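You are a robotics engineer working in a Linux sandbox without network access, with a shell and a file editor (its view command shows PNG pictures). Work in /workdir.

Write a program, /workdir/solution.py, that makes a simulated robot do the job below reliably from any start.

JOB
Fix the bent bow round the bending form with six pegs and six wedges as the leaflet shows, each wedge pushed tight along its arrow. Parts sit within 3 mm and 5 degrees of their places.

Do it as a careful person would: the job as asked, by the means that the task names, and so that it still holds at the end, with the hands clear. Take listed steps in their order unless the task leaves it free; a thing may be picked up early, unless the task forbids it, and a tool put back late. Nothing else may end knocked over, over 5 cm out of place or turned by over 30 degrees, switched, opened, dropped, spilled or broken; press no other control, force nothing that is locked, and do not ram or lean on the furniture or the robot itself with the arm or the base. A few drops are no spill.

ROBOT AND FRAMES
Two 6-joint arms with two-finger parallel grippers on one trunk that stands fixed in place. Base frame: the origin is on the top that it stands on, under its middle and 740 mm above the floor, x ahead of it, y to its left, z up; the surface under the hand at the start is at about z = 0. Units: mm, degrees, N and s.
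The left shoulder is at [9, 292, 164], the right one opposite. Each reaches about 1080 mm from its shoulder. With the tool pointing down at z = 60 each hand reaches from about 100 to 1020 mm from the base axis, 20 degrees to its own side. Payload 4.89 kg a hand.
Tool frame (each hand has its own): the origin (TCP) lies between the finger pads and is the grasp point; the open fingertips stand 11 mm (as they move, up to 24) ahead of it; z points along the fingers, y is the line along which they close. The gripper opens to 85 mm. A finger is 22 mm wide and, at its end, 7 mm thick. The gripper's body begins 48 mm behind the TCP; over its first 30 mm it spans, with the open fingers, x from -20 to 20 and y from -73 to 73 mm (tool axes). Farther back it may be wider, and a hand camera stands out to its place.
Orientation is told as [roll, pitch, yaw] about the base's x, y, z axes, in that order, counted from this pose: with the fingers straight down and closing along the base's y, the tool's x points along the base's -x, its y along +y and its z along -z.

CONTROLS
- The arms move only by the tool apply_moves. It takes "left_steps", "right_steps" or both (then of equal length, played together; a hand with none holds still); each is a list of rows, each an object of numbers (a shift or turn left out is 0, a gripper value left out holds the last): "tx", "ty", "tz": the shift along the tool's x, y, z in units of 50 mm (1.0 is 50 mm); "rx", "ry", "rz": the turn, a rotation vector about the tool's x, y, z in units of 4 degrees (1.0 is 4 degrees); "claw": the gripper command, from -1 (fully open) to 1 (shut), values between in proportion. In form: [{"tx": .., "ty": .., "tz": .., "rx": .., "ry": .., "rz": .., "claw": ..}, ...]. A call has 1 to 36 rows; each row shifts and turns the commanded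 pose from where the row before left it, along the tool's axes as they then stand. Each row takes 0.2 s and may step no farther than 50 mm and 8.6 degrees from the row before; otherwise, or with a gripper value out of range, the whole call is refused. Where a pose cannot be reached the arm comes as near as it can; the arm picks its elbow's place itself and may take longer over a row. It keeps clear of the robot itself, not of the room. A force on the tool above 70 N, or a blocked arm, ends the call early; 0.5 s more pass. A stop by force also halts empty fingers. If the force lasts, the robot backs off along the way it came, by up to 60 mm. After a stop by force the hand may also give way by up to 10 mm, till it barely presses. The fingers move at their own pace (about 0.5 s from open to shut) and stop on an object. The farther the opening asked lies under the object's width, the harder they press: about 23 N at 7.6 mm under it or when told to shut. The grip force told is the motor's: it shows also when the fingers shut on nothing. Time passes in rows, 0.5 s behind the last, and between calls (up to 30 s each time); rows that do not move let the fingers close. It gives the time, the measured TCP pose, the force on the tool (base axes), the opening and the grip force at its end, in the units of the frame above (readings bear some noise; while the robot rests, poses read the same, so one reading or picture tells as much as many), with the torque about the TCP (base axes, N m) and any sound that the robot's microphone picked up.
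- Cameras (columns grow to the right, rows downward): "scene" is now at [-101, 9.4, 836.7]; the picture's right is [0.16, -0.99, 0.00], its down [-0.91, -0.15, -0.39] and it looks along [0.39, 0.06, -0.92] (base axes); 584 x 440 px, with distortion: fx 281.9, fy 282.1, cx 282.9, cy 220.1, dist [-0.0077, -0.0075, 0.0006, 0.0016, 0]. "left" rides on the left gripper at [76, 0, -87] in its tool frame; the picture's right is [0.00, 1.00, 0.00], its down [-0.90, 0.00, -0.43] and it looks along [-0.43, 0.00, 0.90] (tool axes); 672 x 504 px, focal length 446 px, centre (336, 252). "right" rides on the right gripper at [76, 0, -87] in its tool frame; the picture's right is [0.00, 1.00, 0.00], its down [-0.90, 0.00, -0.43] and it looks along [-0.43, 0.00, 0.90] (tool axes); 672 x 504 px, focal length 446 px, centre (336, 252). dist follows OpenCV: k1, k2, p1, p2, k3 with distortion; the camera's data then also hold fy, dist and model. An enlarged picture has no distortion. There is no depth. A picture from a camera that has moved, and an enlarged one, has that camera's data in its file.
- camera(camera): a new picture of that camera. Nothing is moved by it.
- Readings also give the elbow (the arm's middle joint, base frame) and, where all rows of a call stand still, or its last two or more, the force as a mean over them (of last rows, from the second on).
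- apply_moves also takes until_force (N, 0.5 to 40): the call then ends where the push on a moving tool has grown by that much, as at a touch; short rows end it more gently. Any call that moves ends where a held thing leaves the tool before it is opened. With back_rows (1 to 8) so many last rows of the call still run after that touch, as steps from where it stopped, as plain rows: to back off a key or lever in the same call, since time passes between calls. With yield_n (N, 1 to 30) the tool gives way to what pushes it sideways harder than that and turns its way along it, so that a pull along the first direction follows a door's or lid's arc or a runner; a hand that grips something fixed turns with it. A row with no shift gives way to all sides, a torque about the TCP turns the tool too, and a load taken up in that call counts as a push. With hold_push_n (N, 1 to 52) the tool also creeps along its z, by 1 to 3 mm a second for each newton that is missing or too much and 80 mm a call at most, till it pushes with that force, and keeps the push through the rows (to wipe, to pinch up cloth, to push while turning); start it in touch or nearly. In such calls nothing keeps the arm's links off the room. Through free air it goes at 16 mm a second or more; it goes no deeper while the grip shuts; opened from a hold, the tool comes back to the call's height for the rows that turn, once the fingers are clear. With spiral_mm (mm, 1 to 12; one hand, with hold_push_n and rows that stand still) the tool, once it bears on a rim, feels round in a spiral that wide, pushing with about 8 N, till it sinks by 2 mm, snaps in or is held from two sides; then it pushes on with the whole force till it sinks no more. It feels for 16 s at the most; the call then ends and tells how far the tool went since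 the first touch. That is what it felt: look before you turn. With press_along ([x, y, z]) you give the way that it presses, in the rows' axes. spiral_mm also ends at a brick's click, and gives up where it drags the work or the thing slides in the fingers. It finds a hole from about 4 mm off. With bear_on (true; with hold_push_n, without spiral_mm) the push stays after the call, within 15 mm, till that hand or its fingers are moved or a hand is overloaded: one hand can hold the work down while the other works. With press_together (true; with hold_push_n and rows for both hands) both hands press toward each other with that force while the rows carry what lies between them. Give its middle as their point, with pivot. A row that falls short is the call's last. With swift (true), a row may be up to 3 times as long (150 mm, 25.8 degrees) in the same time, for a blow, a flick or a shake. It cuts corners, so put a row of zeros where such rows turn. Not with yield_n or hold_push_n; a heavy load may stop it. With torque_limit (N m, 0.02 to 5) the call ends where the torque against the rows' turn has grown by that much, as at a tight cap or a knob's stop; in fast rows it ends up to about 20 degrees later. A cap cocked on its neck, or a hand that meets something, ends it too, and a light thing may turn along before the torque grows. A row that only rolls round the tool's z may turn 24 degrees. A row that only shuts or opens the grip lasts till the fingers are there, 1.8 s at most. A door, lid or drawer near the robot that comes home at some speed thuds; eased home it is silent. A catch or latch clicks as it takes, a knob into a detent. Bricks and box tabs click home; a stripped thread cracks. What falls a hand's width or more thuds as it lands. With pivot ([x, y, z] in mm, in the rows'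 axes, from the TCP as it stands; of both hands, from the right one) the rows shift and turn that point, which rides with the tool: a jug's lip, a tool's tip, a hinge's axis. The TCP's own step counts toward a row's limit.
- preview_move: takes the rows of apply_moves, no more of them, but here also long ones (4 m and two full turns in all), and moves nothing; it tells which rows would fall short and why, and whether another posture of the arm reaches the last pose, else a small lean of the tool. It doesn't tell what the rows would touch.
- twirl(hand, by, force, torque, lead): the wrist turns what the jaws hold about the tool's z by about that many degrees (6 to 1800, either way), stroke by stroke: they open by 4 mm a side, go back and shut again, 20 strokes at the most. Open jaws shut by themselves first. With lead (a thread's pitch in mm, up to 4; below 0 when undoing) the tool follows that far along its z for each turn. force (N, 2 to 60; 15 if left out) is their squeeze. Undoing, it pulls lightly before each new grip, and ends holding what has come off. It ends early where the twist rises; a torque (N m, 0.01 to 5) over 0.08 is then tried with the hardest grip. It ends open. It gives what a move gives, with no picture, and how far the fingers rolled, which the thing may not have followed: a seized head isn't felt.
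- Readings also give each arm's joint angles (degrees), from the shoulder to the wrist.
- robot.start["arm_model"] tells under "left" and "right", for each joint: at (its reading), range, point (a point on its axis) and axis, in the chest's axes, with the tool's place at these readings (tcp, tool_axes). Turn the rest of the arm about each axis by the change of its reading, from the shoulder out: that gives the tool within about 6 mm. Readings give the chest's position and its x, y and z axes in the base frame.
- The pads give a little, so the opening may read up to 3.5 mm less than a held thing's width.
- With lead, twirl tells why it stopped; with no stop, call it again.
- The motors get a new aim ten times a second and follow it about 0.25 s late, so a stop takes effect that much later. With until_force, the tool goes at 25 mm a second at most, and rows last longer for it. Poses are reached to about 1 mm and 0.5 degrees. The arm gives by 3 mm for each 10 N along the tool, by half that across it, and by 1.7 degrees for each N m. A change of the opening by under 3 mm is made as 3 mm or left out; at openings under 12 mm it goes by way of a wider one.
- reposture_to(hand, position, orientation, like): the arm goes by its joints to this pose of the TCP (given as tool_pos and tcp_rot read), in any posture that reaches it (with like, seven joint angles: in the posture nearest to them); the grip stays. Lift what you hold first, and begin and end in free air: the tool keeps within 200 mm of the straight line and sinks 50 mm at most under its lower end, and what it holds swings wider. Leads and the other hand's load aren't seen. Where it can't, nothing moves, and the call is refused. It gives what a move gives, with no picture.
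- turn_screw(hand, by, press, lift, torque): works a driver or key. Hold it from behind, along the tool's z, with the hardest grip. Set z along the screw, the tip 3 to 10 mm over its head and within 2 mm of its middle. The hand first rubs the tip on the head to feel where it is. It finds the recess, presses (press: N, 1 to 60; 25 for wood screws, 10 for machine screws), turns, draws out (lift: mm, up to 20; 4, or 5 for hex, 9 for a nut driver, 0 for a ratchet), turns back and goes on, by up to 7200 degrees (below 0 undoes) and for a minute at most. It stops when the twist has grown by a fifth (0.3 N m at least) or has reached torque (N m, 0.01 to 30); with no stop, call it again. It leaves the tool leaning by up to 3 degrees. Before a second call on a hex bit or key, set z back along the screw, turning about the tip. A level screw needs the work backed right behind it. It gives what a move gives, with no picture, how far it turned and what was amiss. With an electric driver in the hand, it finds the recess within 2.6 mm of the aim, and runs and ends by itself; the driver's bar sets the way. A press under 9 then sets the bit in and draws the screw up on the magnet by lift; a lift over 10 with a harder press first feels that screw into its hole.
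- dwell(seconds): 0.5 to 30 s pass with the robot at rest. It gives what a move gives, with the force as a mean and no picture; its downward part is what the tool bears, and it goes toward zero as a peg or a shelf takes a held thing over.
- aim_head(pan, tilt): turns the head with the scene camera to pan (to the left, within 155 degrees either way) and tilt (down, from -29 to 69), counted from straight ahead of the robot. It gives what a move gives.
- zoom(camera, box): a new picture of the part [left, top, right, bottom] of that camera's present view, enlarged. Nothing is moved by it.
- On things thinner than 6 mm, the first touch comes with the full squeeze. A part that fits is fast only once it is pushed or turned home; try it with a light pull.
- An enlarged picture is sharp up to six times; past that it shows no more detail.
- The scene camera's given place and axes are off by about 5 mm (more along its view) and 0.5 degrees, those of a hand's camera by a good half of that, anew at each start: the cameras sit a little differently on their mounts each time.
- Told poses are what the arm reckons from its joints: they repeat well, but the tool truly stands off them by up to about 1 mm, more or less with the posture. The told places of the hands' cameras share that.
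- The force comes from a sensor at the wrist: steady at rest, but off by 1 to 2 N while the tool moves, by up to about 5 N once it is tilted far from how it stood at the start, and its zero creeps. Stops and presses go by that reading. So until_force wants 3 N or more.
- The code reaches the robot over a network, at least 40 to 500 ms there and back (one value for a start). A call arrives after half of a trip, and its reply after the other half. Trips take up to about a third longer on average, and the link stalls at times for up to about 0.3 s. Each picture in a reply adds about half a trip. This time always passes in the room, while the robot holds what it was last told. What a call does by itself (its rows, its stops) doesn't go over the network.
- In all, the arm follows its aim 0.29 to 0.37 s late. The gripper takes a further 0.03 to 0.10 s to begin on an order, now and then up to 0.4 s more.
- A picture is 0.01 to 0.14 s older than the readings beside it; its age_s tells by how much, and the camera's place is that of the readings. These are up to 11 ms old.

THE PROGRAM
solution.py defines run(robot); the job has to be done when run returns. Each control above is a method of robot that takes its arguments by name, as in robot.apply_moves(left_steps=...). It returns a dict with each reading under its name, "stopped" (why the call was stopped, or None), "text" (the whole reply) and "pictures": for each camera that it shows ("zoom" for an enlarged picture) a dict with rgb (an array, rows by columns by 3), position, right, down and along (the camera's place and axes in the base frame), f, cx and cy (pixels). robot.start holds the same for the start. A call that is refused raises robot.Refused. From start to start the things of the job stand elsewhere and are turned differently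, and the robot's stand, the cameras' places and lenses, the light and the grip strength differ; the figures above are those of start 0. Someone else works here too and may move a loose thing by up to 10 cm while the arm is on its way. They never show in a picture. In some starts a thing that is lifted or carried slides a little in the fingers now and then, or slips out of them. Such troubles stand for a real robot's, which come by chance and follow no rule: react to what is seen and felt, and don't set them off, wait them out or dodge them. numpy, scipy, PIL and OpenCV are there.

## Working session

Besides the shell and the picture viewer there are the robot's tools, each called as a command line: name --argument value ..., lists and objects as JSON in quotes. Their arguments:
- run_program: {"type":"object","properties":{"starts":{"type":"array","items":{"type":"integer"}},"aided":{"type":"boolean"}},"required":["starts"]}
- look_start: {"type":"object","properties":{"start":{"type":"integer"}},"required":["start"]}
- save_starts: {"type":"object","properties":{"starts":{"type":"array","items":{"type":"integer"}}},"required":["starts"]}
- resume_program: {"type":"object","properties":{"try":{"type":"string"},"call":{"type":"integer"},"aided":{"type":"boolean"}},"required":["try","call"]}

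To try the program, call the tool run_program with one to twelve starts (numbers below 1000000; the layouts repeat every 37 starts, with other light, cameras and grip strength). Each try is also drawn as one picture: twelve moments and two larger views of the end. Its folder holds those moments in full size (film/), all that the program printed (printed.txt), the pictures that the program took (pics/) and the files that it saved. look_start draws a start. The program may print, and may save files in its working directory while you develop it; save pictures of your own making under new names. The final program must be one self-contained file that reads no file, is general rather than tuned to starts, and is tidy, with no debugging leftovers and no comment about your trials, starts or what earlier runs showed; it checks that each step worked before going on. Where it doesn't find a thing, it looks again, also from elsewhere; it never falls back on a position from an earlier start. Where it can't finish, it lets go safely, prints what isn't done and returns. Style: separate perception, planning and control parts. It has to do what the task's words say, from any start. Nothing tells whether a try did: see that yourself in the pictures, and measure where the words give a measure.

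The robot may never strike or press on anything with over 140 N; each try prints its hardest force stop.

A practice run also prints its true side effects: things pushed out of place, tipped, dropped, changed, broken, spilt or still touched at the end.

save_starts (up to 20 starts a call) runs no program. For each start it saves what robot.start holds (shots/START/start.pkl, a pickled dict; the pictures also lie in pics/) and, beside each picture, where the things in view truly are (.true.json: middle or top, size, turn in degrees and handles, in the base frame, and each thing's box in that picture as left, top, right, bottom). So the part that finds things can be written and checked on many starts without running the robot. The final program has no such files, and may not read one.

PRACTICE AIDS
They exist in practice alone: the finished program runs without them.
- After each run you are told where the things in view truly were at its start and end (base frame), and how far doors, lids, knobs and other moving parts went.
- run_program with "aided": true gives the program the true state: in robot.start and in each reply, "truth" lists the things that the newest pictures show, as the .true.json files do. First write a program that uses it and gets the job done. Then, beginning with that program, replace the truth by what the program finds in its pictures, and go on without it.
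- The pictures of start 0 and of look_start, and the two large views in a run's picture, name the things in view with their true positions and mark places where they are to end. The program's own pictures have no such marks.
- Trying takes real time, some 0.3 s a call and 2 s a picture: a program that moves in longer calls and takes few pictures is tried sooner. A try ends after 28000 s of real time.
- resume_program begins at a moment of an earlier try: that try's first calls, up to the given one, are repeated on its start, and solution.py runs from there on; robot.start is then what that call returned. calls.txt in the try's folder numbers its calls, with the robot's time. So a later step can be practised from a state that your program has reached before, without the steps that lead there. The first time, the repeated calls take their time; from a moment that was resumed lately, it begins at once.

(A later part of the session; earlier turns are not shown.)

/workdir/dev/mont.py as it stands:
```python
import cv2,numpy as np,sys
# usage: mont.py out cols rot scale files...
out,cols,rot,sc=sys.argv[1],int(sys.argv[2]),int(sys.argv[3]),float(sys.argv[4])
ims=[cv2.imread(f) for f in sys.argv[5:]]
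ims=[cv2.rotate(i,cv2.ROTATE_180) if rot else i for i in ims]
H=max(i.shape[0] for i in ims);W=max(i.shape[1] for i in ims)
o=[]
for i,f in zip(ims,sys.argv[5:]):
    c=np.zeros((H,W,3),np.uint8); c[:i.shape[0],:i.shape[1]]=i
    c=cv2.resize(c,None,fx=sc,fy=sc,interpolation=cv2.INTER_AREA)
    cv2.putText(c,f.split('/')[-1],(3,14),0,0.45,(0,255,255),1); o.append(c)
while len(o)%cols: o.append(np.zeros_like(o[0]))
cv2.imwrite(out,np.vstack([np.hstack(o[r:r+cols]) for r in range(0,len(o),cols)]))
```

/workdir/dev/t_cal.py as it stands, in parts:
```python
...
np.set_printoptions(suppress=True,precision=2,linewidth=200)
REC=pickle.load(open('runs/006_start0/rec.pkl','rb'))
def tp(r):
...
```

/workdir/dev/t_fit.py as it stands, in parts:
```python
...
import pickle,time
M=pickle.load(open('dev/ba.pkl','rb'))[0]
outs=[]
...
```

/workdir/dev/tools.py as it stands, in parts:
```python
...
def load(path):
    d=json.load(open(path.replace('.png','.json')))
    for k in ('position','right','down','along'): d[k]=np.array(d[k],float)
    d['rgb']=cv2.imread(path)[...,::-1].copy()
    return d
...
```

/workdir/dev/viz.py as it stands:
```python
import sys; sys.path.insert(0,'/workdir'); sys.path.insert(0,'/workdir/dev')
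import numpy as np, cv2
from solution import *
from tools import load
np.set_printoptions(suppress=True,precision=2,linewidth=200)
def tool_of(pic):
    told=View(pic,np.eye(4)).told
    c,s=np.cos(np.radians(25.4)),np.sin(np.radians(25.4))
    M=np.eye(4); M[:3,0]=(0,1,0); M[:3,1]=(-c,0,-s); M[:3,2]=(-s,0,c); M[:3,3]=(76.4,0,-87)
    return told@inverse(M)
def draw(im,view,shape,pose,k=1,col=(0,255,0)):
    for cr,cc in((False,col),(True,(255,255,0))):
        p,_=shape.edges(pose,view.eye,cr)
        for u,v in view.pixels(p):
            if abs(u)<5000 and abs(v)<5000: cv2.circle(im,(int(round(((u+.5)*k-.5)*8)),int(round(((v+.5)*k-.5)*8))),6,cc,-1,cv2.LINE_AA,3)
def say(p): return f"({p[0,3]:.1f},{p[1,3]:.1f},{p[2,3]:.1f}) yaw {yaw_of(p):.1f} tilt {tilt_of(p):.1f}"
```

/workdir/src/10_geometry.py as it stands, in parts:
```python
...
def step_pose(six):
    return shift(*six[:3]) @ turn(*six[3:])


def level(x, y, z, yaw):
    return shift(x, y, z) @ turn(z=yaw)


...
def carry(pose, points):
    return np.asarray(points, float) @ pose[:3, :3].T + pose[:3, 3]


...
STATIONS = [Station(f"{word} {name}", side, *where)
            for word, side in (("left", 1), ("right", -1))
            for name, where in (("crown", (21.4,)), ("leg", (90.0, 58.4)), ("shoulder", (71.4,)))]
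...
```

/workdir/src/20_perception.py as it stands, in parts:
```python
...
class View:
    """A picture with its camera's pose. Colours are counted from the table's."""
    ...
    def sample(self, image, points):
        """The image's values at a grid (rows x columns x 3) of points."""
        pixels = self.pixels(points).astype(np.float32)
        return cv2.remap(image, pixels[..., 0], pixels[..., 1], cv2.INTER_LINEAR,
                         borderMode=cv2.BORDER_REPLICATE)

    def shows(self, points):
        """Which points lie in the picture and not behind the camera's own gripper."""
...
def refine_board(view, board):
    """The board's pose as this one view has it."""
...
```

```bash
cd /workdir/runs/011_start25 && cat printed.txt; grep -vE "^  right" log.txt | sed -e 's/np.float..//g' | cut -c1-220; grep STOP log.txt | cut -c1-80; python3 ../../dev/mont.py ../../dev/a.png 3 0 0.8 $(ls v*.png | head -16)
```

```text
===== left crown
inhand [ 0.23 -0.77  0.81] [-0.41 -0.93  0.42] ((0.903259), (0.8307692307692308)) [('adv 1.9 gap 1.6 swing 13.9', [481.0, 68.0, 91.0], 1)]
step 0 F 0.4 [0.2, -0.4, 0.6] tool adv 24.7 fit adv 23.8 gap -1.3 swing 3.0 0.81 [('adv 25.0 gap -1.2 swing 3.9', [466.0, 85.0, 41.0], 0)]
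step 1 F 0.5 [0.2, -0.5, 0.5] tool adv 25.9 fit adv 25.0 gap -1.4 swing 2.9 0.87 [('adv 26.3 gap -1.8 swing 3.9', [465.0, 86.0, 41.0], 0)]
step 2 F 1.5 [0.8, -1.3, 0.6] tool adv 26.6 fit adv 25.7 gap -1.7 swing 2.8 0.84 [('adv 26.3 gap -1.8 swing 3.9', [465.0, 86.0, 41.0], 0)]
step 3 F 1.0 [0.5, -0.9, 0.5] tool adv 27.8 fit adv 26.7 gap -1.3 swing 1.6 0.9 [('adv 27.7 gap -1.8 swing 2.9', [464.0, 87.0, 41.0], 0)]
step 4 F 2.5 [0.7, -2.4, 0.8] tool adv 28.3 fit adv 27.5 gap -1.6 swing 2.1 0.9 [('adv 28.6 gap -1.4 swing 2.9', [464.0, 88.0, 41.0], 0)]
step 5 F 3.3 [1.3, -3.0, 0.9] tool adv 28.6 fit adv 27.6 gap -1.7 swing 2.3 0.9 [('adv 29.0 gap -2.4 swing 2.9', [463.0, 88.0, 41.0], 0)]
step 6 F 5.1 [1.8, -4.8, 1.2] tool adv 29.7 fit adv 28.8 gap -1.8 swing 1.8 0.76 [('adv 29.8 gap -2.5 swing 3.9', [463.0, 89.0, 41.0], 1)]
left [('adv 29.2 gap -1.4 swing 0.9', [463.0, 88.0, 41.0], 0)]
===== left leg
inhand [-1.12  0.35  0.66] [ 0.37 -0.62  0.07] ((0.81733793), (0.7846153846153846)) [('adv -1.6 gap 1.0 swing 21.3', [321.0, 176.0, 91.0], 0)]
step 0 F 0.2 [0.2, -0.2, 0.1] tool adv 25.1 fit adv 23.6 gap -0.3 swing 0.9 0.79 [('adv 24.2 gap -0.8 swing 2.3', [299.0, 165.0, 41.0], 0)]
step 1 F 0.3 [0.3, -0.3, -0.1] tool adv 25.9 fit adv 24.7 gap -0.3 swing 0.7 0.77 [('adv 25.3 gap -0.3 swing 1.3', [298.0, 165.0, 41.0], 0)]
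step 2 F 0.6 [0.6, -0.2, -0.2] tool adv 26.9 fit adv 25.7 gap -0.0 swing -0.7 0.81 [('adv 26.3 gap -0.3 swing 1.3', [297.0, 165.0, 41.0], 0)]
step 3 F 0.5 [0.5, 0.0, 0.2] tool adv 27.7 fit adv 26.9 gap -0.4 swing -0.0 0.8 [('adv 27.4 gap 0.3 swing 0.3', [296.0, 165.0, 41.0], 0)]
step 4 F 1.1 [1.1, 0.4, 0.1] tool adv 28.8 fit adv 27.5 gap -0.5 swing -0.2 0.83 [('adv 28.4 gap 0.3 swing 0.3', [295.0, 165.0, 41.0], 0)]
step 5 F 3.7 [3.7, 1.2, 0.3] tool adv 29.5 fit adv 28.5 gap -0.6 swing 0.1 0.84 [('adv 29.4 gap 0.3 swing 0.3', [294.0, 165.0, 41.0], 0)]
step 6 F 3.5 [3.5, 1.0, 0.3] tool adv 29.8 fit adv 28.7 gap -0.5 swing -0.0 0.87 [('adv 29.4 gap -0.7 swing 0.3', [294.0, 164.0, 41.0], 1)]
step 7 F 5.0 [5.0, 1.3, 0.3] tool adv 30.8 fit adv 29.4 gap -0.7 swing 0.1 0.82 [('adv 30.4 gap -0.7 swing 0.3', [293.0, 164.0, 41.0], 1)]
step 8 F 5.9 [5.9, 1.2, 0.2] tool adv 31.3 fit adv 30.0 gap -0.5 swing 0.1 0.83 [('adv 30.4 gap -0.7 swing 0.3', [293.0, 164.0, 42.0], 1)]
left [('adv 30.4 gap -0.7 swing 0.3', [293.0, 164.0, 42.0], 1)]
===== left shoulder
inhand [-3.54 -0.21 -0.12] [ 0.73  1.54 -0.79] ((0.7400406), (0.7384615384615385)) [('adv -0.5 gap 2.6 swing 12.9', [420.0, 158.0, 88.0], 5)]
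step 0 F 0.7 [0.6, -0.3, -0.1] tool adv 25.7 fit adv 24.5 gap -1.1 swing 2.6 0.88 [('adv 25.8 gap -0.7 swing 2.9', [394.0, 158.0, 41.0], 0)]
step 1 F 0.4 [0.3, -0.5, -0.4] tool adv 25.6 fit adv 24.4 gap -1.1 swing 2.6 0.87 [('adv 25.8 gap -0.7 swing 2.9', [394.0, 158.0, 41.0], 0)]
step 2 F 0.5 [0.5, 0.0, 0.0] tool adv 27.2 fit adv 25.8 gap -1.5 swing 2.6 0.84 [('adv 26.7 gap -1.0 swing 2.9', [393.0, 158.0, 41.0], 0)]
step 3 F 0.3 [0.4, 0.1, 0.1] tool adv 28.1 fit adv 26.7 gap -1.4 swing 2.1 0.86 [('adv 27.7 gap -1.3 swing 2.9', [392.0, 158.0, 41.0], 0)]
step 4 F 2.2 [2.1, -0.8, 0.5] tool adv 29.1 fit adv 27.6 gap -1.7 swing 2.5 0.87 [('adv 28.6 gap -1.6 swing 2.9', [391.0, 158.0, 41.0], 0)]
step 5 F 2.9 [2.8, -0.9, 0.4] tool adv 29.7 fit adv 28.0 gap -1.0 swing 1.5 0.93 [('adv 28.8 gap -1.1 swing 1.9', [391.0, 158.0, 41.0], 0)]
step 6 F 3.9 [3.7, -1.3, 0.5] tool adv 30.3 fit adv 28.4 gap -1.4 swing 2.3 0.9 [('adv 29.6 gap -2.0 swing 2.9', [390.0, 158.0, 41.0], 1)]
step 7 F 5.6 [5.3, -1.7, 0.4] tool adv 30.9 fit adv 29.1 gap -1.6 swing 2.1 0.94 [('adv 29.6 gap -2.0 swing 2.9', [390.0, 158.0, 41.0], 1)]
step 8 F 6.1 [5.9, -1.6, 0.6] tool adv 31.5 fit adv 29.8 gap -1.7 swing 2.0 0.94 [('adv 30.9 gap -1.3 swing 2.9', [389.0, 159.0, 41.0], 1)]
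left [('adv 30.9 gap -0.7 swing -0.1', [389.0, 158.0, 41.0], 1)]
===== right crown
inhand [0.32 0.73 0.28] [-0.16 -0.29  0.08] ((0.9335325), (0.7846153846153846)) [('adv 0.7 gap 2.6 swing 12.9', [482.0, 23.0, 91.0], 0)]
step 0 F 0.6 [0.5, 0.4, -0.2] tool adv 25.3 fit adv 24.7 gap -1.3 swing 2.9 0.88 [('adv 24.8 gap -1.3 swing 3.9', [466.0, 5.0, 41.0], 0)]
step 1 F 0.6 [0.6, 0.4, 0.3] tool adv 26.7 fit adv 26.1 gap -1.2 swing 2.2 0.87 [('adv 26.2 gap -1.3 swing 2.9', [465.0, 4.0, 41.0], 0)]
step 2 F 0.3 [0.1, 0.3, 0.0] tool adv 27.6 fit adv 26.9 gap -2.1 swing 2.8 0.85 [('adv 26.6 gap -2.3 swing 2.9', [464.0, 4.0, 41.0], 0)]
step 3 F 0.5 [0.3, 0.4, 0.0] tool adv 27.7 fit adv 27.5 gap -1.5 swing 1.9 0.87 [('adv 27.5 gap -1.9 swing 2.9', [464.0, 3.0, 41.0], 0)]
step 4 F 0.7 [0.2, 0.7, 0.1] tool adv 29.0 fit adv 28.2 gap -1.8 swing 1.7 0.88 [('adv 27.5 gap -1.9 swing 2.9', [464.0, 3.0, 41.0], 0)]
step 5 F 2.7 [0.4, 2.7, 0.2] tool adv 29.8 fit adv 28.9 gap -1.9 swing 2.1 0.91 [('adv 28.8 gap -2.5 swing 2.9', [463.0, 2.0, 41.0], 1)]
step 6 F 3.5 [1.3, 3.2, 0.0] tool adv 30.6 fit adv 29.6 gap -1.6 swing 2.0 0.91 [('adv 29.7 gap -2.1 swing 2.9', [463.0, 1.0, 41.0], 1)]
left [('adv 30.0 gap -1.1 swing 0.9', [463.0, 1.0, 41.0], 1)]
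===== right leg
inhand [ 0.37 -0.27  1.25] [ 0.72 -1.46  0.13] ((0.709955), (0.8153846153846154)) [('adv 1.7 gap 2.3 swing 20.3', [318.0, -87.0, 92.0], 1)]
step 0 F 0.8 [0.8, 0.1, -0.3] tool adv 24.6 fit adv 23.6 gap 0.4 swing 0.6 0.81 [('adv 24.2 gap 0.0 swing 2.3', [299.0, -76.0, 41.0], 0)]
step 1 F 0.6 [0.6, -0.1, -0.2] tool adv 25.8 fit adv 24.5 gap 0.3 swing 0.4 0.79 [('adv 25.3 gap -0.5 swing 1.3', [298.0, -75.0, 41.0], 0)]
step 2 F 0.4 [0.4, -0.1, -0.1] tool adv 26.5 fit adv 25.4 gap 0.3 swing -0.8 0.84 [('adv 26.3 gap -0.5 swing 1.3', [297.0, -75.0, 41.0], 0)]
step 3 F 0.5 [0.5, -0.5, 0.0] tool adv 27.9 fit adv 27.0 gap -0.3 swing -0.3 0.88 [('adv 27.4 gap 0.1 swing 0.3', [296.0, -75.0, 41.0], 0)]
step 4 F 1.4 [1.4, -0.4, 0.1] tool adv 28.8 fit adv 27.5 gap -0.3 swing -0.5 0.85 [('adv 28.4 gap 0.1 swing 0.3', [295.0, -75.0, 41.0], 0)]
step 5 F 1.8 [1.8, 0.0, 0.1] tool adv 29.5 fit adv 28.5 gap -0.7 swing -0.1 0.89 [('adv 28.4 gap 0.1 swing 0.3', [295.0, -75.0, 41.0], 1)]
step 6 F 2.7 [2.7, 0.0, 0.3] tool adv 30.2 fit adv 29.1 gap -0.5 swing -0.2 0.86 [('adv 29.4 gap 0.1 swing 0.3', [294.0, -75.0, 41.0], 1)]
step 7 F 3.7 [3.7, 0.0, 1.2] tool adv 30.6 fit adv 29.5 gap -0.6 swing -0.3 0.91 [('adv 29.4 gap 0.1 swing 0.3', [294.0, -75.0, 41.0], 1)]
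step 8 F 5.5 [5.5, -1.6, 0.4] tool adv 31.2 fit adv 30.1 gap -0.9 swing -0.0 0.88 [('adv 30.4 gap -0.9 swing 0.3', [293.0, -74.0, 41.0], 1)]
left [('adv 30.4 gap -0.9 swing 0.3', [293.0, -74.0, 41.0], 1)]
left crown [('adv 29.2 gap 1.6 swing -3.1', [464.0, 88.0, 41.0], 0)]
left leg [('adv 27.4 gap 0.3 swing 0.3', [296.0, 165.0, 41.0], 0)]
left shoulder [('adv 29.1 gap 0.4 swing -1.1', [391.0, 158.0, 41.0], 0)]
right crown [('adv 29.2 gap -0.4 swing -1.1', [463.0, 2.0, 41.0], 0)]
right leg [('adv 30.4 gap -0.9 swing 0.3', [293.0, -74.0, 41.0], 1)]
right shoulder []
  right set (503.2,41.5,60.9) yaw -55.9 tilt 0.3 err [ 0.01  0.53 -0.05] [ 0.18 
  right set (348.2,190.8,60.0) yaw 21.1 tilt 0.1 err [ 0.71 -0.36  0.01] [ 0.03 
  right set (448.5,159.1,59.7) yaw -4.9 tilt 0.3 err [0.4  0.61 0.03] [-0.  -0. 
  right set (504.1,49.4,60.6) yaw 55.8 tilt 0.1 err [ 0.28 -0.21  0.03] [ 0.   -
  right set (349.7,-102.2,60.2) yaw -20.9 tilt 0.2 err [ 0.27 -0.05 -0.02] [-0.0
```

View /workdir/dev/a.png

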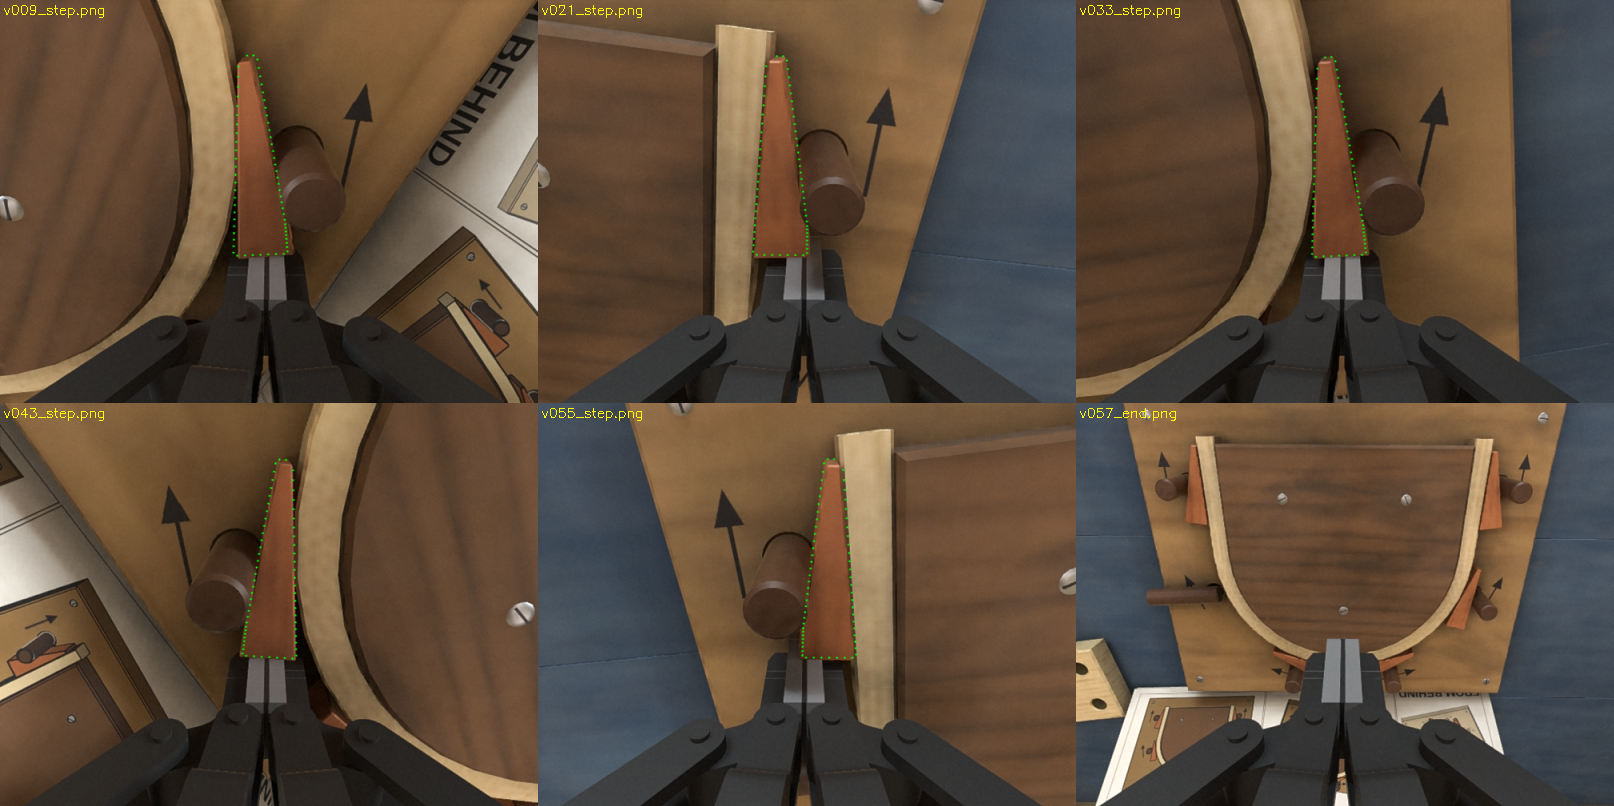

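```bash
cd /workdir && python3 - <<'E'
import pickle,numpy as np
rec=pickle.load(open('runs/011_start25/rec.pkl','rb'))
for n,k,rgb,pose,tool,T in rec:
    if k in(0,6): print(n,k,[(t['name'][7:10],t['centre'],t['tilt']) for t in T if 'leaf' not in t['name'] and 'block' not in t['name']])
E
ls runs/011_start25/pics | grep png | tr '\n' ' '; tail -14 runs/009_start25/log.txt | sed -e 's/err \[[^]]*\] \[[^]]*\] //' | cut -c1-170; cd runs/011_start25; python3 ../../dev/mont.py ../../dev/a.png 5 0 0.55 $(ls pics/*right.png | sed -n '2,4p;11,14p;23,26p;35,38p;45,49p')
```

```text
left crown 0 [('k b', [362.0, 45.0, 40.0], 0), ('peg', [476.0, 94.0, 39.0], 0), ('wed', [466.0, 85.0, 41.0], 0), ('peg', [294.0, 178.0, 39.0], 0), ('wed', [374.0, -409.0, 11.0], 0), ('peg', [394.0, 171.0, 39.0], 0), ('wed', [181.0, -105.0, 11.0], 0), ('peg', [476.0, -4.0, 39.0], 0), ('wed', [262.0, -185.0, 11.0], 0), ('peg', [294.0, -88.0, 39.0], 0), ('wed', [347.0, -334.0, 11.0], 0), ('peg', [395.0, -107.0, 38.0], 90), ('wed', [175.0, -212.0, 11.0], 0)]
left crown 6 [('k b', [361.0, 45.0, 40.0], 0), ('peg', [476.0, 94.0, 39.0], 1), ('wed', [463.0, 89.0, 41.0], 1), ('peg', [294.0, 178.0, 39.0], 0), ('wed', [374.0, -409.0, 11.0], 0), ('peg', [394.0, 171.0, 39.0], 0), ('wed', [181.0, -105.0, 11.0], 0), ('peg', [476.0, -4.0, 39.0], 0), ('wed', [262.0, -185.0, 11.0], 0), ('peg', [294.0, -88.0, 39.0], 0), ('wed', [347.0, -334.0, 11.0], 0), ('peg', [395.0, -107.0, 38.0], 90), ('wed', [175.0, -212.0, 11.0], 0)]
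left leg 0 [('k b', [361.0, 45.0, 40.0], 0), ('peg', [476.0, 94.0, 39.0], 1), ('wed', [464.0, 88.0, 41.0], 0), ('peg', [294.0, 178.0, 39.0], 0), ('wed', [299.0, 165.0, 41.0], 0), ('peg', [394.0, 171.0, 39.0], 0), ('wed', [181.0, -105.0, 11.0], 0), ('peg', [476.0, -4.0, 39.0], 0), ('wed', [262.0, -185.0, 11.0], 0), ('peg', [294.0, -88.0, 39.0], 0), ('wed', [347.0, -334.0, 11.0], 0), ('peg', [395.0, -107.0, 38.0], 90), ('wed', [175.0, -212.0, 11.0], 0)]
left leg 6 [('k b', [361.0, 45.0, 40.0], 0), ('peg', [476.0, 94.0, 39.0], 1), ('wed', [464.0, 88.0, 41.0], 0), ('peg', [293.0, 178.0, 39.0], 1), ('wed', [294.0, 164.0, 41.0], 1), ('peg', [394.0, 171.0, 39.0], 0), ('wed', [181.0, -105.0, 11.0], 0), ('peg', [476.0, -4.0, 39.0], 0), ('wed', [262.0, -185.0, 11.0], 0), ('peg', [294.0, -88.0, 39.0], 0), ('wed', [347.0, -334.0, 11.0], 0), ('peg', [395.0, -107.0, 38.0], 90), ('wed', [175.0, -212.0, 11.0], 0)]
left shoulder 0 [('k b', [361.0, 45.0, 40.0], 0), ('peg', [476.0, 94.0, 39.0], 1), ('wed', [464.0, 88.0, 41.0], 0), ('peg', [294.0, 178.0, 39.0], 1), ('wed', [293.0, 164.0, 42.0], 1), ('peg', [394.0, 171.0, 39.0], 0), ('wed', [181.0, -105.0, 11.0], 0), ('peg', [476.0, -4.0, 39.0], 0), ('wed', [262.0, -185.0, 11.0], 0), ('peg', [294.0, -88.0, 39.0], 0), ('wed', [394.0, 158.0, 41.0], 0), ('peg', [395.0, -107.0, 38.0], 90), ('wed', [175.0, -212.0, 11.0], 0)]
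left shoulder 6 [('k b', [361.0, 45.0, 40.0], 0), ('peg', [476.0, 94.0, 39.0], 1), ('wed', [464.0, 88.0, 41.0], 0), ('peg', [294.0, 178.0, 39.0], 1), ('wed', [294.0, 164.0, 41.0], 1), ('peg', [394.0, 171.0, 39.0], 1), ('wed', [181.0, -105.0, 11.0], 0), ('peg', [476.0, -4.0, 39.0], 0), ('wed', [262.0, -185.0, 11.0], 0), ('peg', [294.0, -88.0, 39.0], 0), ('wed', [390.0, 158.0, 41.0], 1), ('peg', [395.0, -107.0, 38.0], 90), ('wed', [175.0, -212.0, 11.0], 0)]
right crown 0 [('k b', [361.0, 45.0, 40.0], 0), ('peg', [476.0, 94.0, 39.0], 1), ('wed', [463.0, 88.0, 41.0], 1), ('peg', [294.0, 178.0, 39.0], 1), ('wed', [294.0, 165.0, 41.0], 1), ('peg', [394.0, 171.0, 39.0], 1), ('wed', [181.0, -105.0, 11.0], 0), ('peg', [476.0, -4.0, 39.0], 0), ('wed', [466.0, 5.0, 41.0], 0), ('peg', [294.0, -88.0, 39.0], 0), ('wed', [389.0, 158.0, 41.0], 1), ('peg', [395.0, -107.0, 38.0], 90), ('wed', [175.0, -212.0, 11.0], 0)]
right crown 6 [('k b', [361.0, 45.0, 40.0], 0), ('peg', [476.0, 94.0, 39.0], 1), ('wed', [463.0, 88.0, 41.0], 0), ('peg', [294.0, 178.0, 39.0], 1), ('wed', [295.0, 165.0, 41.0], 0), ('peg', [394.0, 171.0, 39.0], 1), ('wed', [181.0, -105.0, 11.0], 0), ('peg', [476.0, -4.0, 39.0], 1), ('wed', [463.0, 1.0, 41.0], 1), ('peg', [294.0, -88.0, 39.0], 0), ('wed', [390.0, 158.0, 41.0], 1), ('peg', [395.0, -107.0, 38.0], 90), ('wed', [175.0, -212.0, 11.0], 0)]
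right leg 0 [('k b', [361.0, 45.0, 40.0], 0), ('peg', [476.0, 94.0, 39.0], 1), ('wed', [463.0, 88.0, 41.0], 0), ('peg', [294.0, 178.0, 39.0], 1), ('wed', [295.0, 165.0, 41.0], 0), ('peg', [394.0, 171.0, 39.0], 1), ('wed', [299.0, -76.0, 41.0], 0), ('peg', [476.0, -4.0, 39.0], 1), ('wed', [463.0, 1.0, 41.0], 1), ('peg', [294.0, -88.0, 39.0], 0), ('wed', [390.0, 158.0, 41.0], 1), ('peg', [395.0, -107.0, 38.0], 90), ('wed', [175.0, -212.0, 11.0], 0)]
right leg 6 [('k b', [361.0, 45.0, 40.0], 0), ('peg', [476.0, 94.0, 39.0], 1), ('wed', [464.0, 88.0, 41.0], 0), ('peg', [294.0, 178.0, 39.0], 1), ('wed', [295.0, 165.0, 41.0], 0), ('peg', [394.0, 171.0, 39.0], 1), ('wed', [294.0, -75.0, 41.0], 1), ('peg', [476.0, -4.0, 39.0], 1), ('wed', [463.0, 2.0, 41.0], 0), ('peg', [293.0, -88.0, 39.0], 1), ('wed', [391.0, 158.0, 41.0], 1), ('peg', [395.0, -107.0, 38.0], 90), ('wed', [175.0, -212.0, 11.0], 0)]
244_right.png 246_right.png 252_right.png 263_right.png 265_right.png 267_right.png 269_right.png 271_right.png 273_right.png 275_right.png 277_right.png 279_right.png 285_right.png 297_right.png 299_right.png 301_right.png 303_right.png 305_right.png 307_right.png 309_right.png 311_right.png 313_right.png 316_right.png 318_right.png 323_right.png 333_right.png 335_right.png 337_right.png 339_right.png 341_right.png 343_right.png 345_right.png 348_right.png 350_right.png 352_right.png 354_right.png 359_right.png 370_right.png 372_right.png 374_right.png 376_right.png 378_right.png 380_right.png 382_right.png 384_right.png 387_right.png 392_right.png 403_right.png 406_right.png 408_right.png 410_right.png 412_right.png 414_right.png 416_right.png 418_right.png 420_right.png 422_right.png 424_right.png   right  (396.8,-80.1,115.5) yaw -71.2 tilt 0.7 F [-0.1, -0.3, 0.7] T [0.04, 0.0, 0.0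] w 16.0 20.7 t 284.0   
inhand foot [396.33 -77.93  44.41] exp [394.96 -79.26  44.82] hole [395.69 -80.63  40.  ] (np.float32(0.8947542), np.float64(0.6029411764705882)) 1.1587752503653874
  right  (396.5,-82.9,108.1) yaw -71.2 tilt 0.7 F [-0.4, -0.3, 0.7] T [0.06, -0.05, 0.0] w 16.0 20.7 t 285.5   
  right insert (396.2,-83.1,97.4) yaw -71.2 tilt 0.6 F [0.0, -0.3, 0.4] T [0.06, 0.01, 0.02] w 16.0 20.6 t 287.4 STOP stopped in row 6 (right hand): the force on the tool
[{'name': 'walnut peg', 'centre': [395.0, -81.0, 62.0], 'size': [16.0, 16.0, 68.0], 'yaw': -161.0, 'tilt': 1, 'foot_top_z': [28.0, 96.0]}]
  right more (396.1,-83.0,97.3) yaw -71.2 tilt 0.6 F [-0.4, -0.3, 1.2] T [-0.01, 0.04, 0.03] w 16.0 20.7 t 289.6 STOP stopped in row 7 (right hand): the force on the tool
[{'name': 'walnut peg', 'centre': [395.0, -81.0, 61.0], 'size': [16.0, 16.0, 68.0], 'yaw': -161.0, 'tilt': 1, 'foot_top_z': [27.0, 96.0]}]
  right grip 30 (396.1,-83.0,97.2) yaw -71.2 tilt 0.6 F [0.1, -0.1, 0.7] T [0.03, 0.02, 0.02] w 29.9 0.1 t 291.1   
  right  (396.3,-82.8,110.0) yaw -71.2 tilt 0.6 F [-0.2, 0.0, -0.2] T [0.0, 0.01, 0.01] w 29.9 0.1 t 292.3   
  right grip 0 (396.3,-82.8,110.0) yaw -71.6 tilt 0.6 F [0.0, 0.2, -0.3] T [-0.03, 0.02, 0.0] w 0.0 17.1 t 293.6   
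  right  (396.5,-82.8,101.8) yaw -71.7 tilt 0.6 F [0.0, 0.1, 0.2] T [0.0, 0.01, 0.0] w 0.0 17.2 t 294.8   
  right press (397.1,-82.7,97.2) yaw -71.6 tilt 0.6 F [-0.3, -0.7, 1.7] T [0.06, 0.03, -0.01] w 0.0 11.1 t 297.4 STOP stopped in row 10 (right hand): the force on the too
  right  (396.5,-83.0,159.4) yaw -71.7 tilt 0.7 F [-0.2, -0.2, -0.3] T [0.06, -0.01, -0.02] w 0.0 16.2 t 298.8   
[{'name': 'walnut peg', 'centre': [394.0, -81.0, 39.0], 'size': [16.0, 16.0, 68.0], 'yaw': -162.0, 'tilt': 0, 'foot_top_z': [5.0, 73.0]}]
```

View /workdir/dev/a.png

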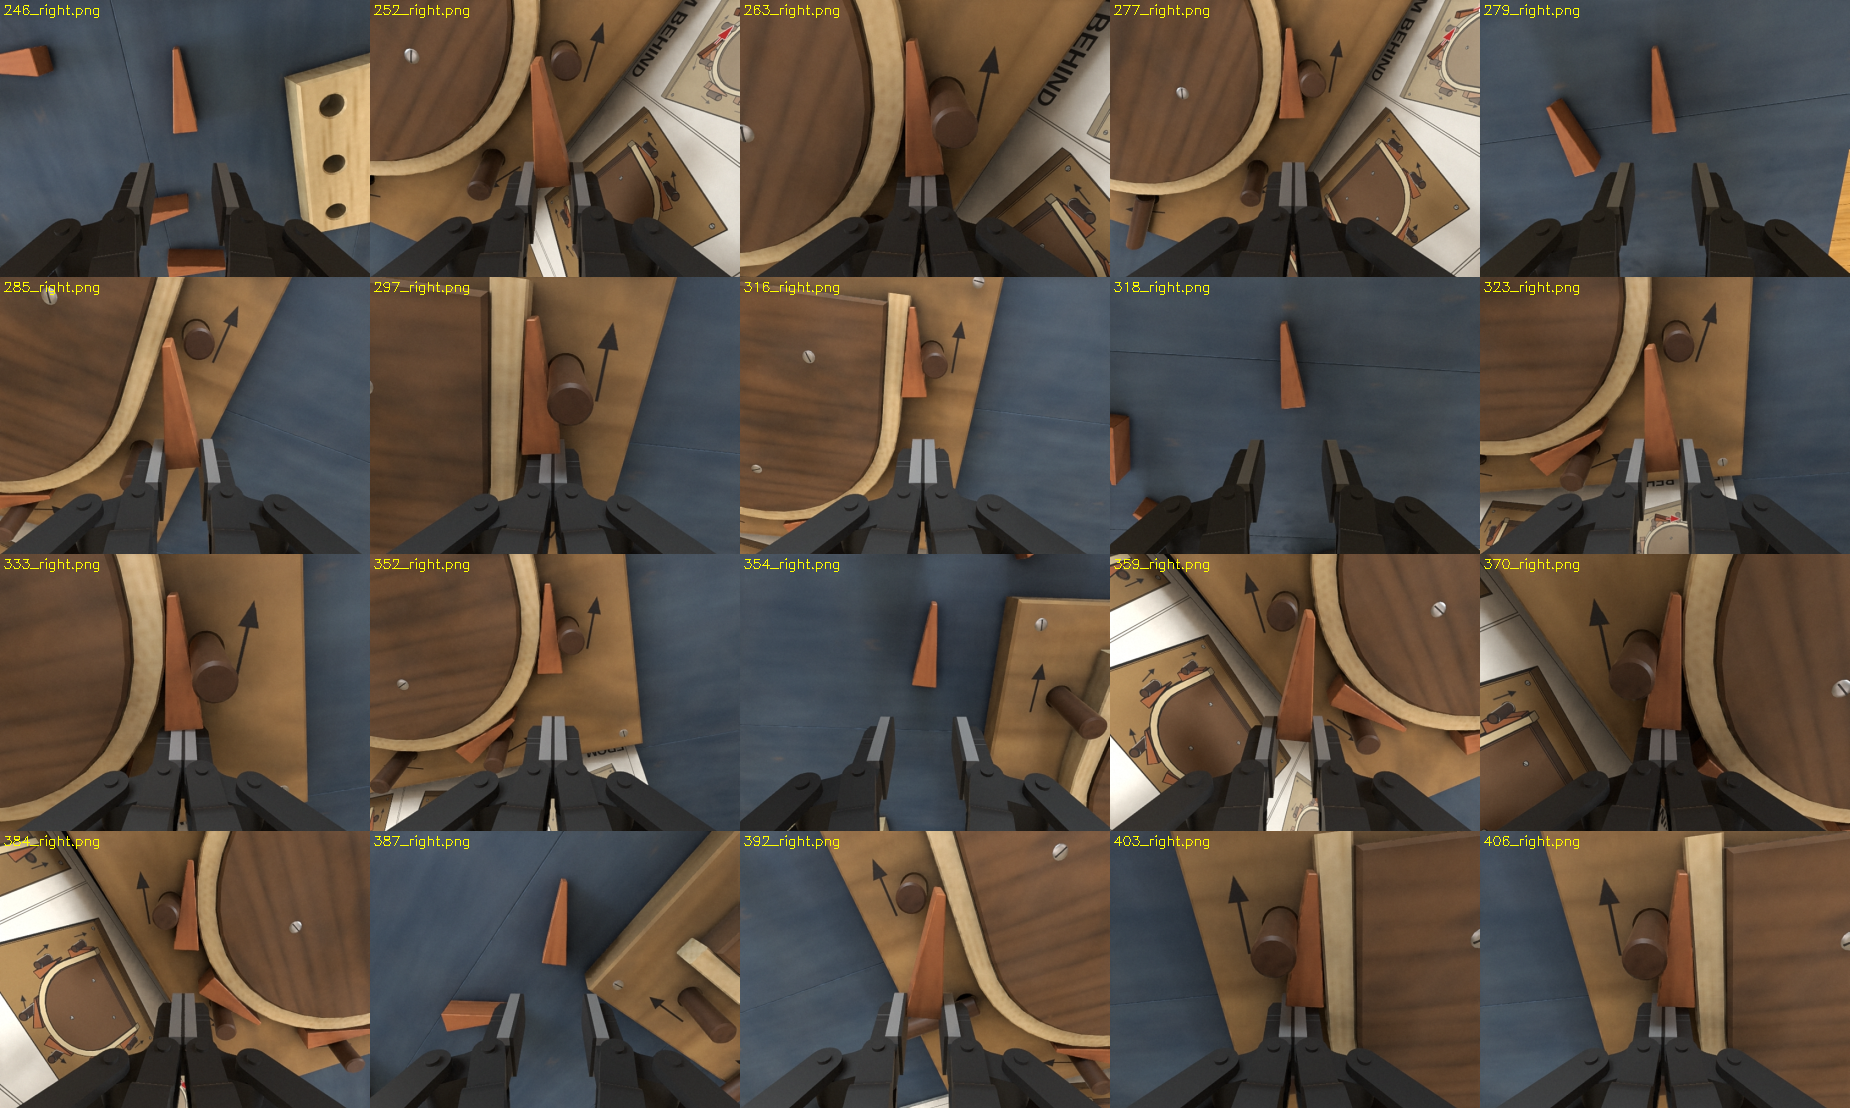

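```bash
cd /workdir
cat >> dev/leaf.py <<'E'
# arrows and wedges in the drawing, and arrows on the real board
import pickle
res=0.1
def patch(sample,st):
    xs=np.arange(-42,42,res); ys=np.arange(-6,48,res)
    X,Y=np.meshgrid(xs,ys); return sample(carry(st.frame,np.stack([X,-st.side*Y,0*X],-1)))
def leaf(pic):
    def f(P):
        P=P[...,:2]; n=cv2.perspectiveTransform(P.reshape(1,-1,2).copy(),H).reshape(P.shape); uv=(n*pic['f']+[pic['cx'],pic['cy']]).astype(np.float32)
        return cv2.remap(pic['rgb'],uv[...,0],uv[...,1],cv2.INTER_CUBIC)
    return f
def measure(im,name):
    g=im.astype(float).sum(2)[320:]; bg=np.median(g); dk=np.percentile(g,1); m=g<(bg+dk)/2
    lab,n=ndimage.label(m); k=lab[np.unravel_index(ndimage.gaussian_filter(g,15)[:,430:640].argmin(),(g.shape[0],210))[0],430+np.unravel_index(ndimage.gaussian_filter(g,15)[:,430:640].argmin(),(g.shape[0],210))[1]]
    ys,xs=np.nonzero(lab==k); x=xs*res-42; y=(ys+320)*res-6
    w=np.bincount(xs)*res; head=np.nonzero(w>0.5*w.max())[0]
    sel=np.arange(w.argmax()+10,w.argmax()+80); fit=np.polyfit(sel*res-42,w[sel],1)
    print(name,'x',x.min().round(2),x.max().round(2),'apex',(-fit[1]/fit[0]).round(2),'head base',(head[0]*res-42).round(2),'w',np.polyval(fit,head[0]*res-42).round(2),'shaft',np.median(w[280:420]).round(2),'y',y.mean().round(2),'cx',x.mean().round(2))
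outs=[]
for pic,st in((p,STATIONS[4]),(q,STATIONS[5]),(q,STATIONS[3]),(p,STATIONS[0])):
    im=patch(leaf(pic),st); 
    try: measure(im,'leaf '+st.name)
    except Exception as e: print(e)
    outs.append(im)
REC=pickle.load(open('runs/006_start0/rec.pkl','rb')); M=pickle.load(open('dev/ba.pkl','rb'))[0]
for i in(0,11,13,16):
    r=REC[i]; v=View(r['pic'],step_pose(M[r['side']]),tool_of(r['pic']),0); b=refine_board(v,level(350.9,46,0,0))
    for st in STATIONS:
        if not v.shows(carry(b@st.frame,[(-22,-st.side*38,0),(22,-st.side*38,0),(0,-st.side*46,0)])).all(): continue
        im=patch(lambda P:v.sample(r['pic']['rgb'],carry(b,P)),st)
        try: measure(im,f'real {i} '+st.name)
        except Exception as e: print(e)
        if len(outs)<6: outs.append(im)
cv2.imwrite('dev/a.png',np.vstack([np.hstack(outs[:2]),np.hstack(outs[2:4]),np.hstack(outs[4:6])])[...,::-1])
E
python3 dev/leaf.py | tail -32
```

```text
 [-0.    0.08]
 [-0.06 -0.06]
 [ 0.07  0.03]]
pegs [[ -58.1  -132.83]
 [  42.81 -126.08]
 [ 123.78  -48.23]
 [ 123.91   48.34]
 [  42.48  125.88]] [[ 123.74   48.49]
 [ -58.4   132.9 ]
 [  42.39  125.96]
 [ 123.74  -48.49]
 [ -58.4  -132.9 ]
 [  42.39 -125.96]]
leaf right leg x -13.1 25.5 apex 26.54 head base 13.5 w 10.94 shaft 1.8 y 37.28 cx 10.78
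leaf right shoulder x -13.8 24.7 apex 26.03 head base 12.8 w 10.94 shaft 2.1 y 37.22 cx 9.41
leaf right crown x 12.2 23.8 apex 23.82 head base 13.7 w 8.46 shaft 0.0 y 37.63 cx 17.04
leaf left crown x -14.3 24.6 apex 25.03 head base 12.7 w 10.31 shaft 1.9 y 36.93 cx 9.13
real 0 left leg x -13.6 25.0 apex 25.04 head base 13.4 w 9.95 shaft 1.6 y 37.51 cx 9.97
real 0 left shoulder x -14.1 24.1 apex 24.77 head base 12.9 w 9.86 shaft 1.5 y 37.99 cx 9.69
real 0 right leg x -13.7 24.7 apex 24.82 head base 13.2 w 10.31 shaft 1.6 y 37.49 cx 10.09
real 0 right shoulder x -13.8 24.0 apex 24.94 head base 13.0 w 9.7 shaft 1.4 y 37.96 cx 9.96
real 11 left leg x -13.7 24.5 apex 24.75 head base 13.5 w 9.73 shaft 1.5 y 37.53 cx 9.82
real 11 left shoulder x -13.9 23.7 apex 24.6 head base 12.9 w 9.55 shaft 1.4 y 38.16 cx 9.95
real 11 right leg x -13.6 24.5 apex 24.61 head base 13.4 w 10.15 shaft 1.5 y 37.57 cx 10.3
real 11 right shoulder x -13.7 23.9 apex 24.45 head base 12.9 w 9.85 shaft 1.3 y 38.2 cx 10.2
real 13 left shoulder x -14.1 24.2 apex 24.82 head base 12.9 w 9.77 shaft 1.4 y 38.41 cx 9.94
real 13 right leg x -13.6 24.8 apex 24.96 head base 13.4 w 10.22 shaft 1.5 y 37.68 cx 10.41
real 13 right shoulder x -13.9 24.2 apex 24.88 head base 12.9 w 9.76 shaft 1.4 y 38.36 cx 10.16
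real 16 left leg x -13.0 25.0 apex 25.5 head base 14.1 w 9.62 shaft 1.7 y 37.78 cx 10.22
real 16 left shoulder x -13.5 24.6 apex 25.46 head base 13.5 w 9.74 shaft 1.5 y 38.06 cx 10.29
real 16 right leg x -13.2 24.8 apex 24.89 head base 13.7 w 10.4 shaft 1.6 y 37.62 cx 10.27
real 16 right shoulder x -13.6 24.4 apex 25.19 head base 13.3 w 9.79 shaft 1.5 y 37.99 cx 10.14
```

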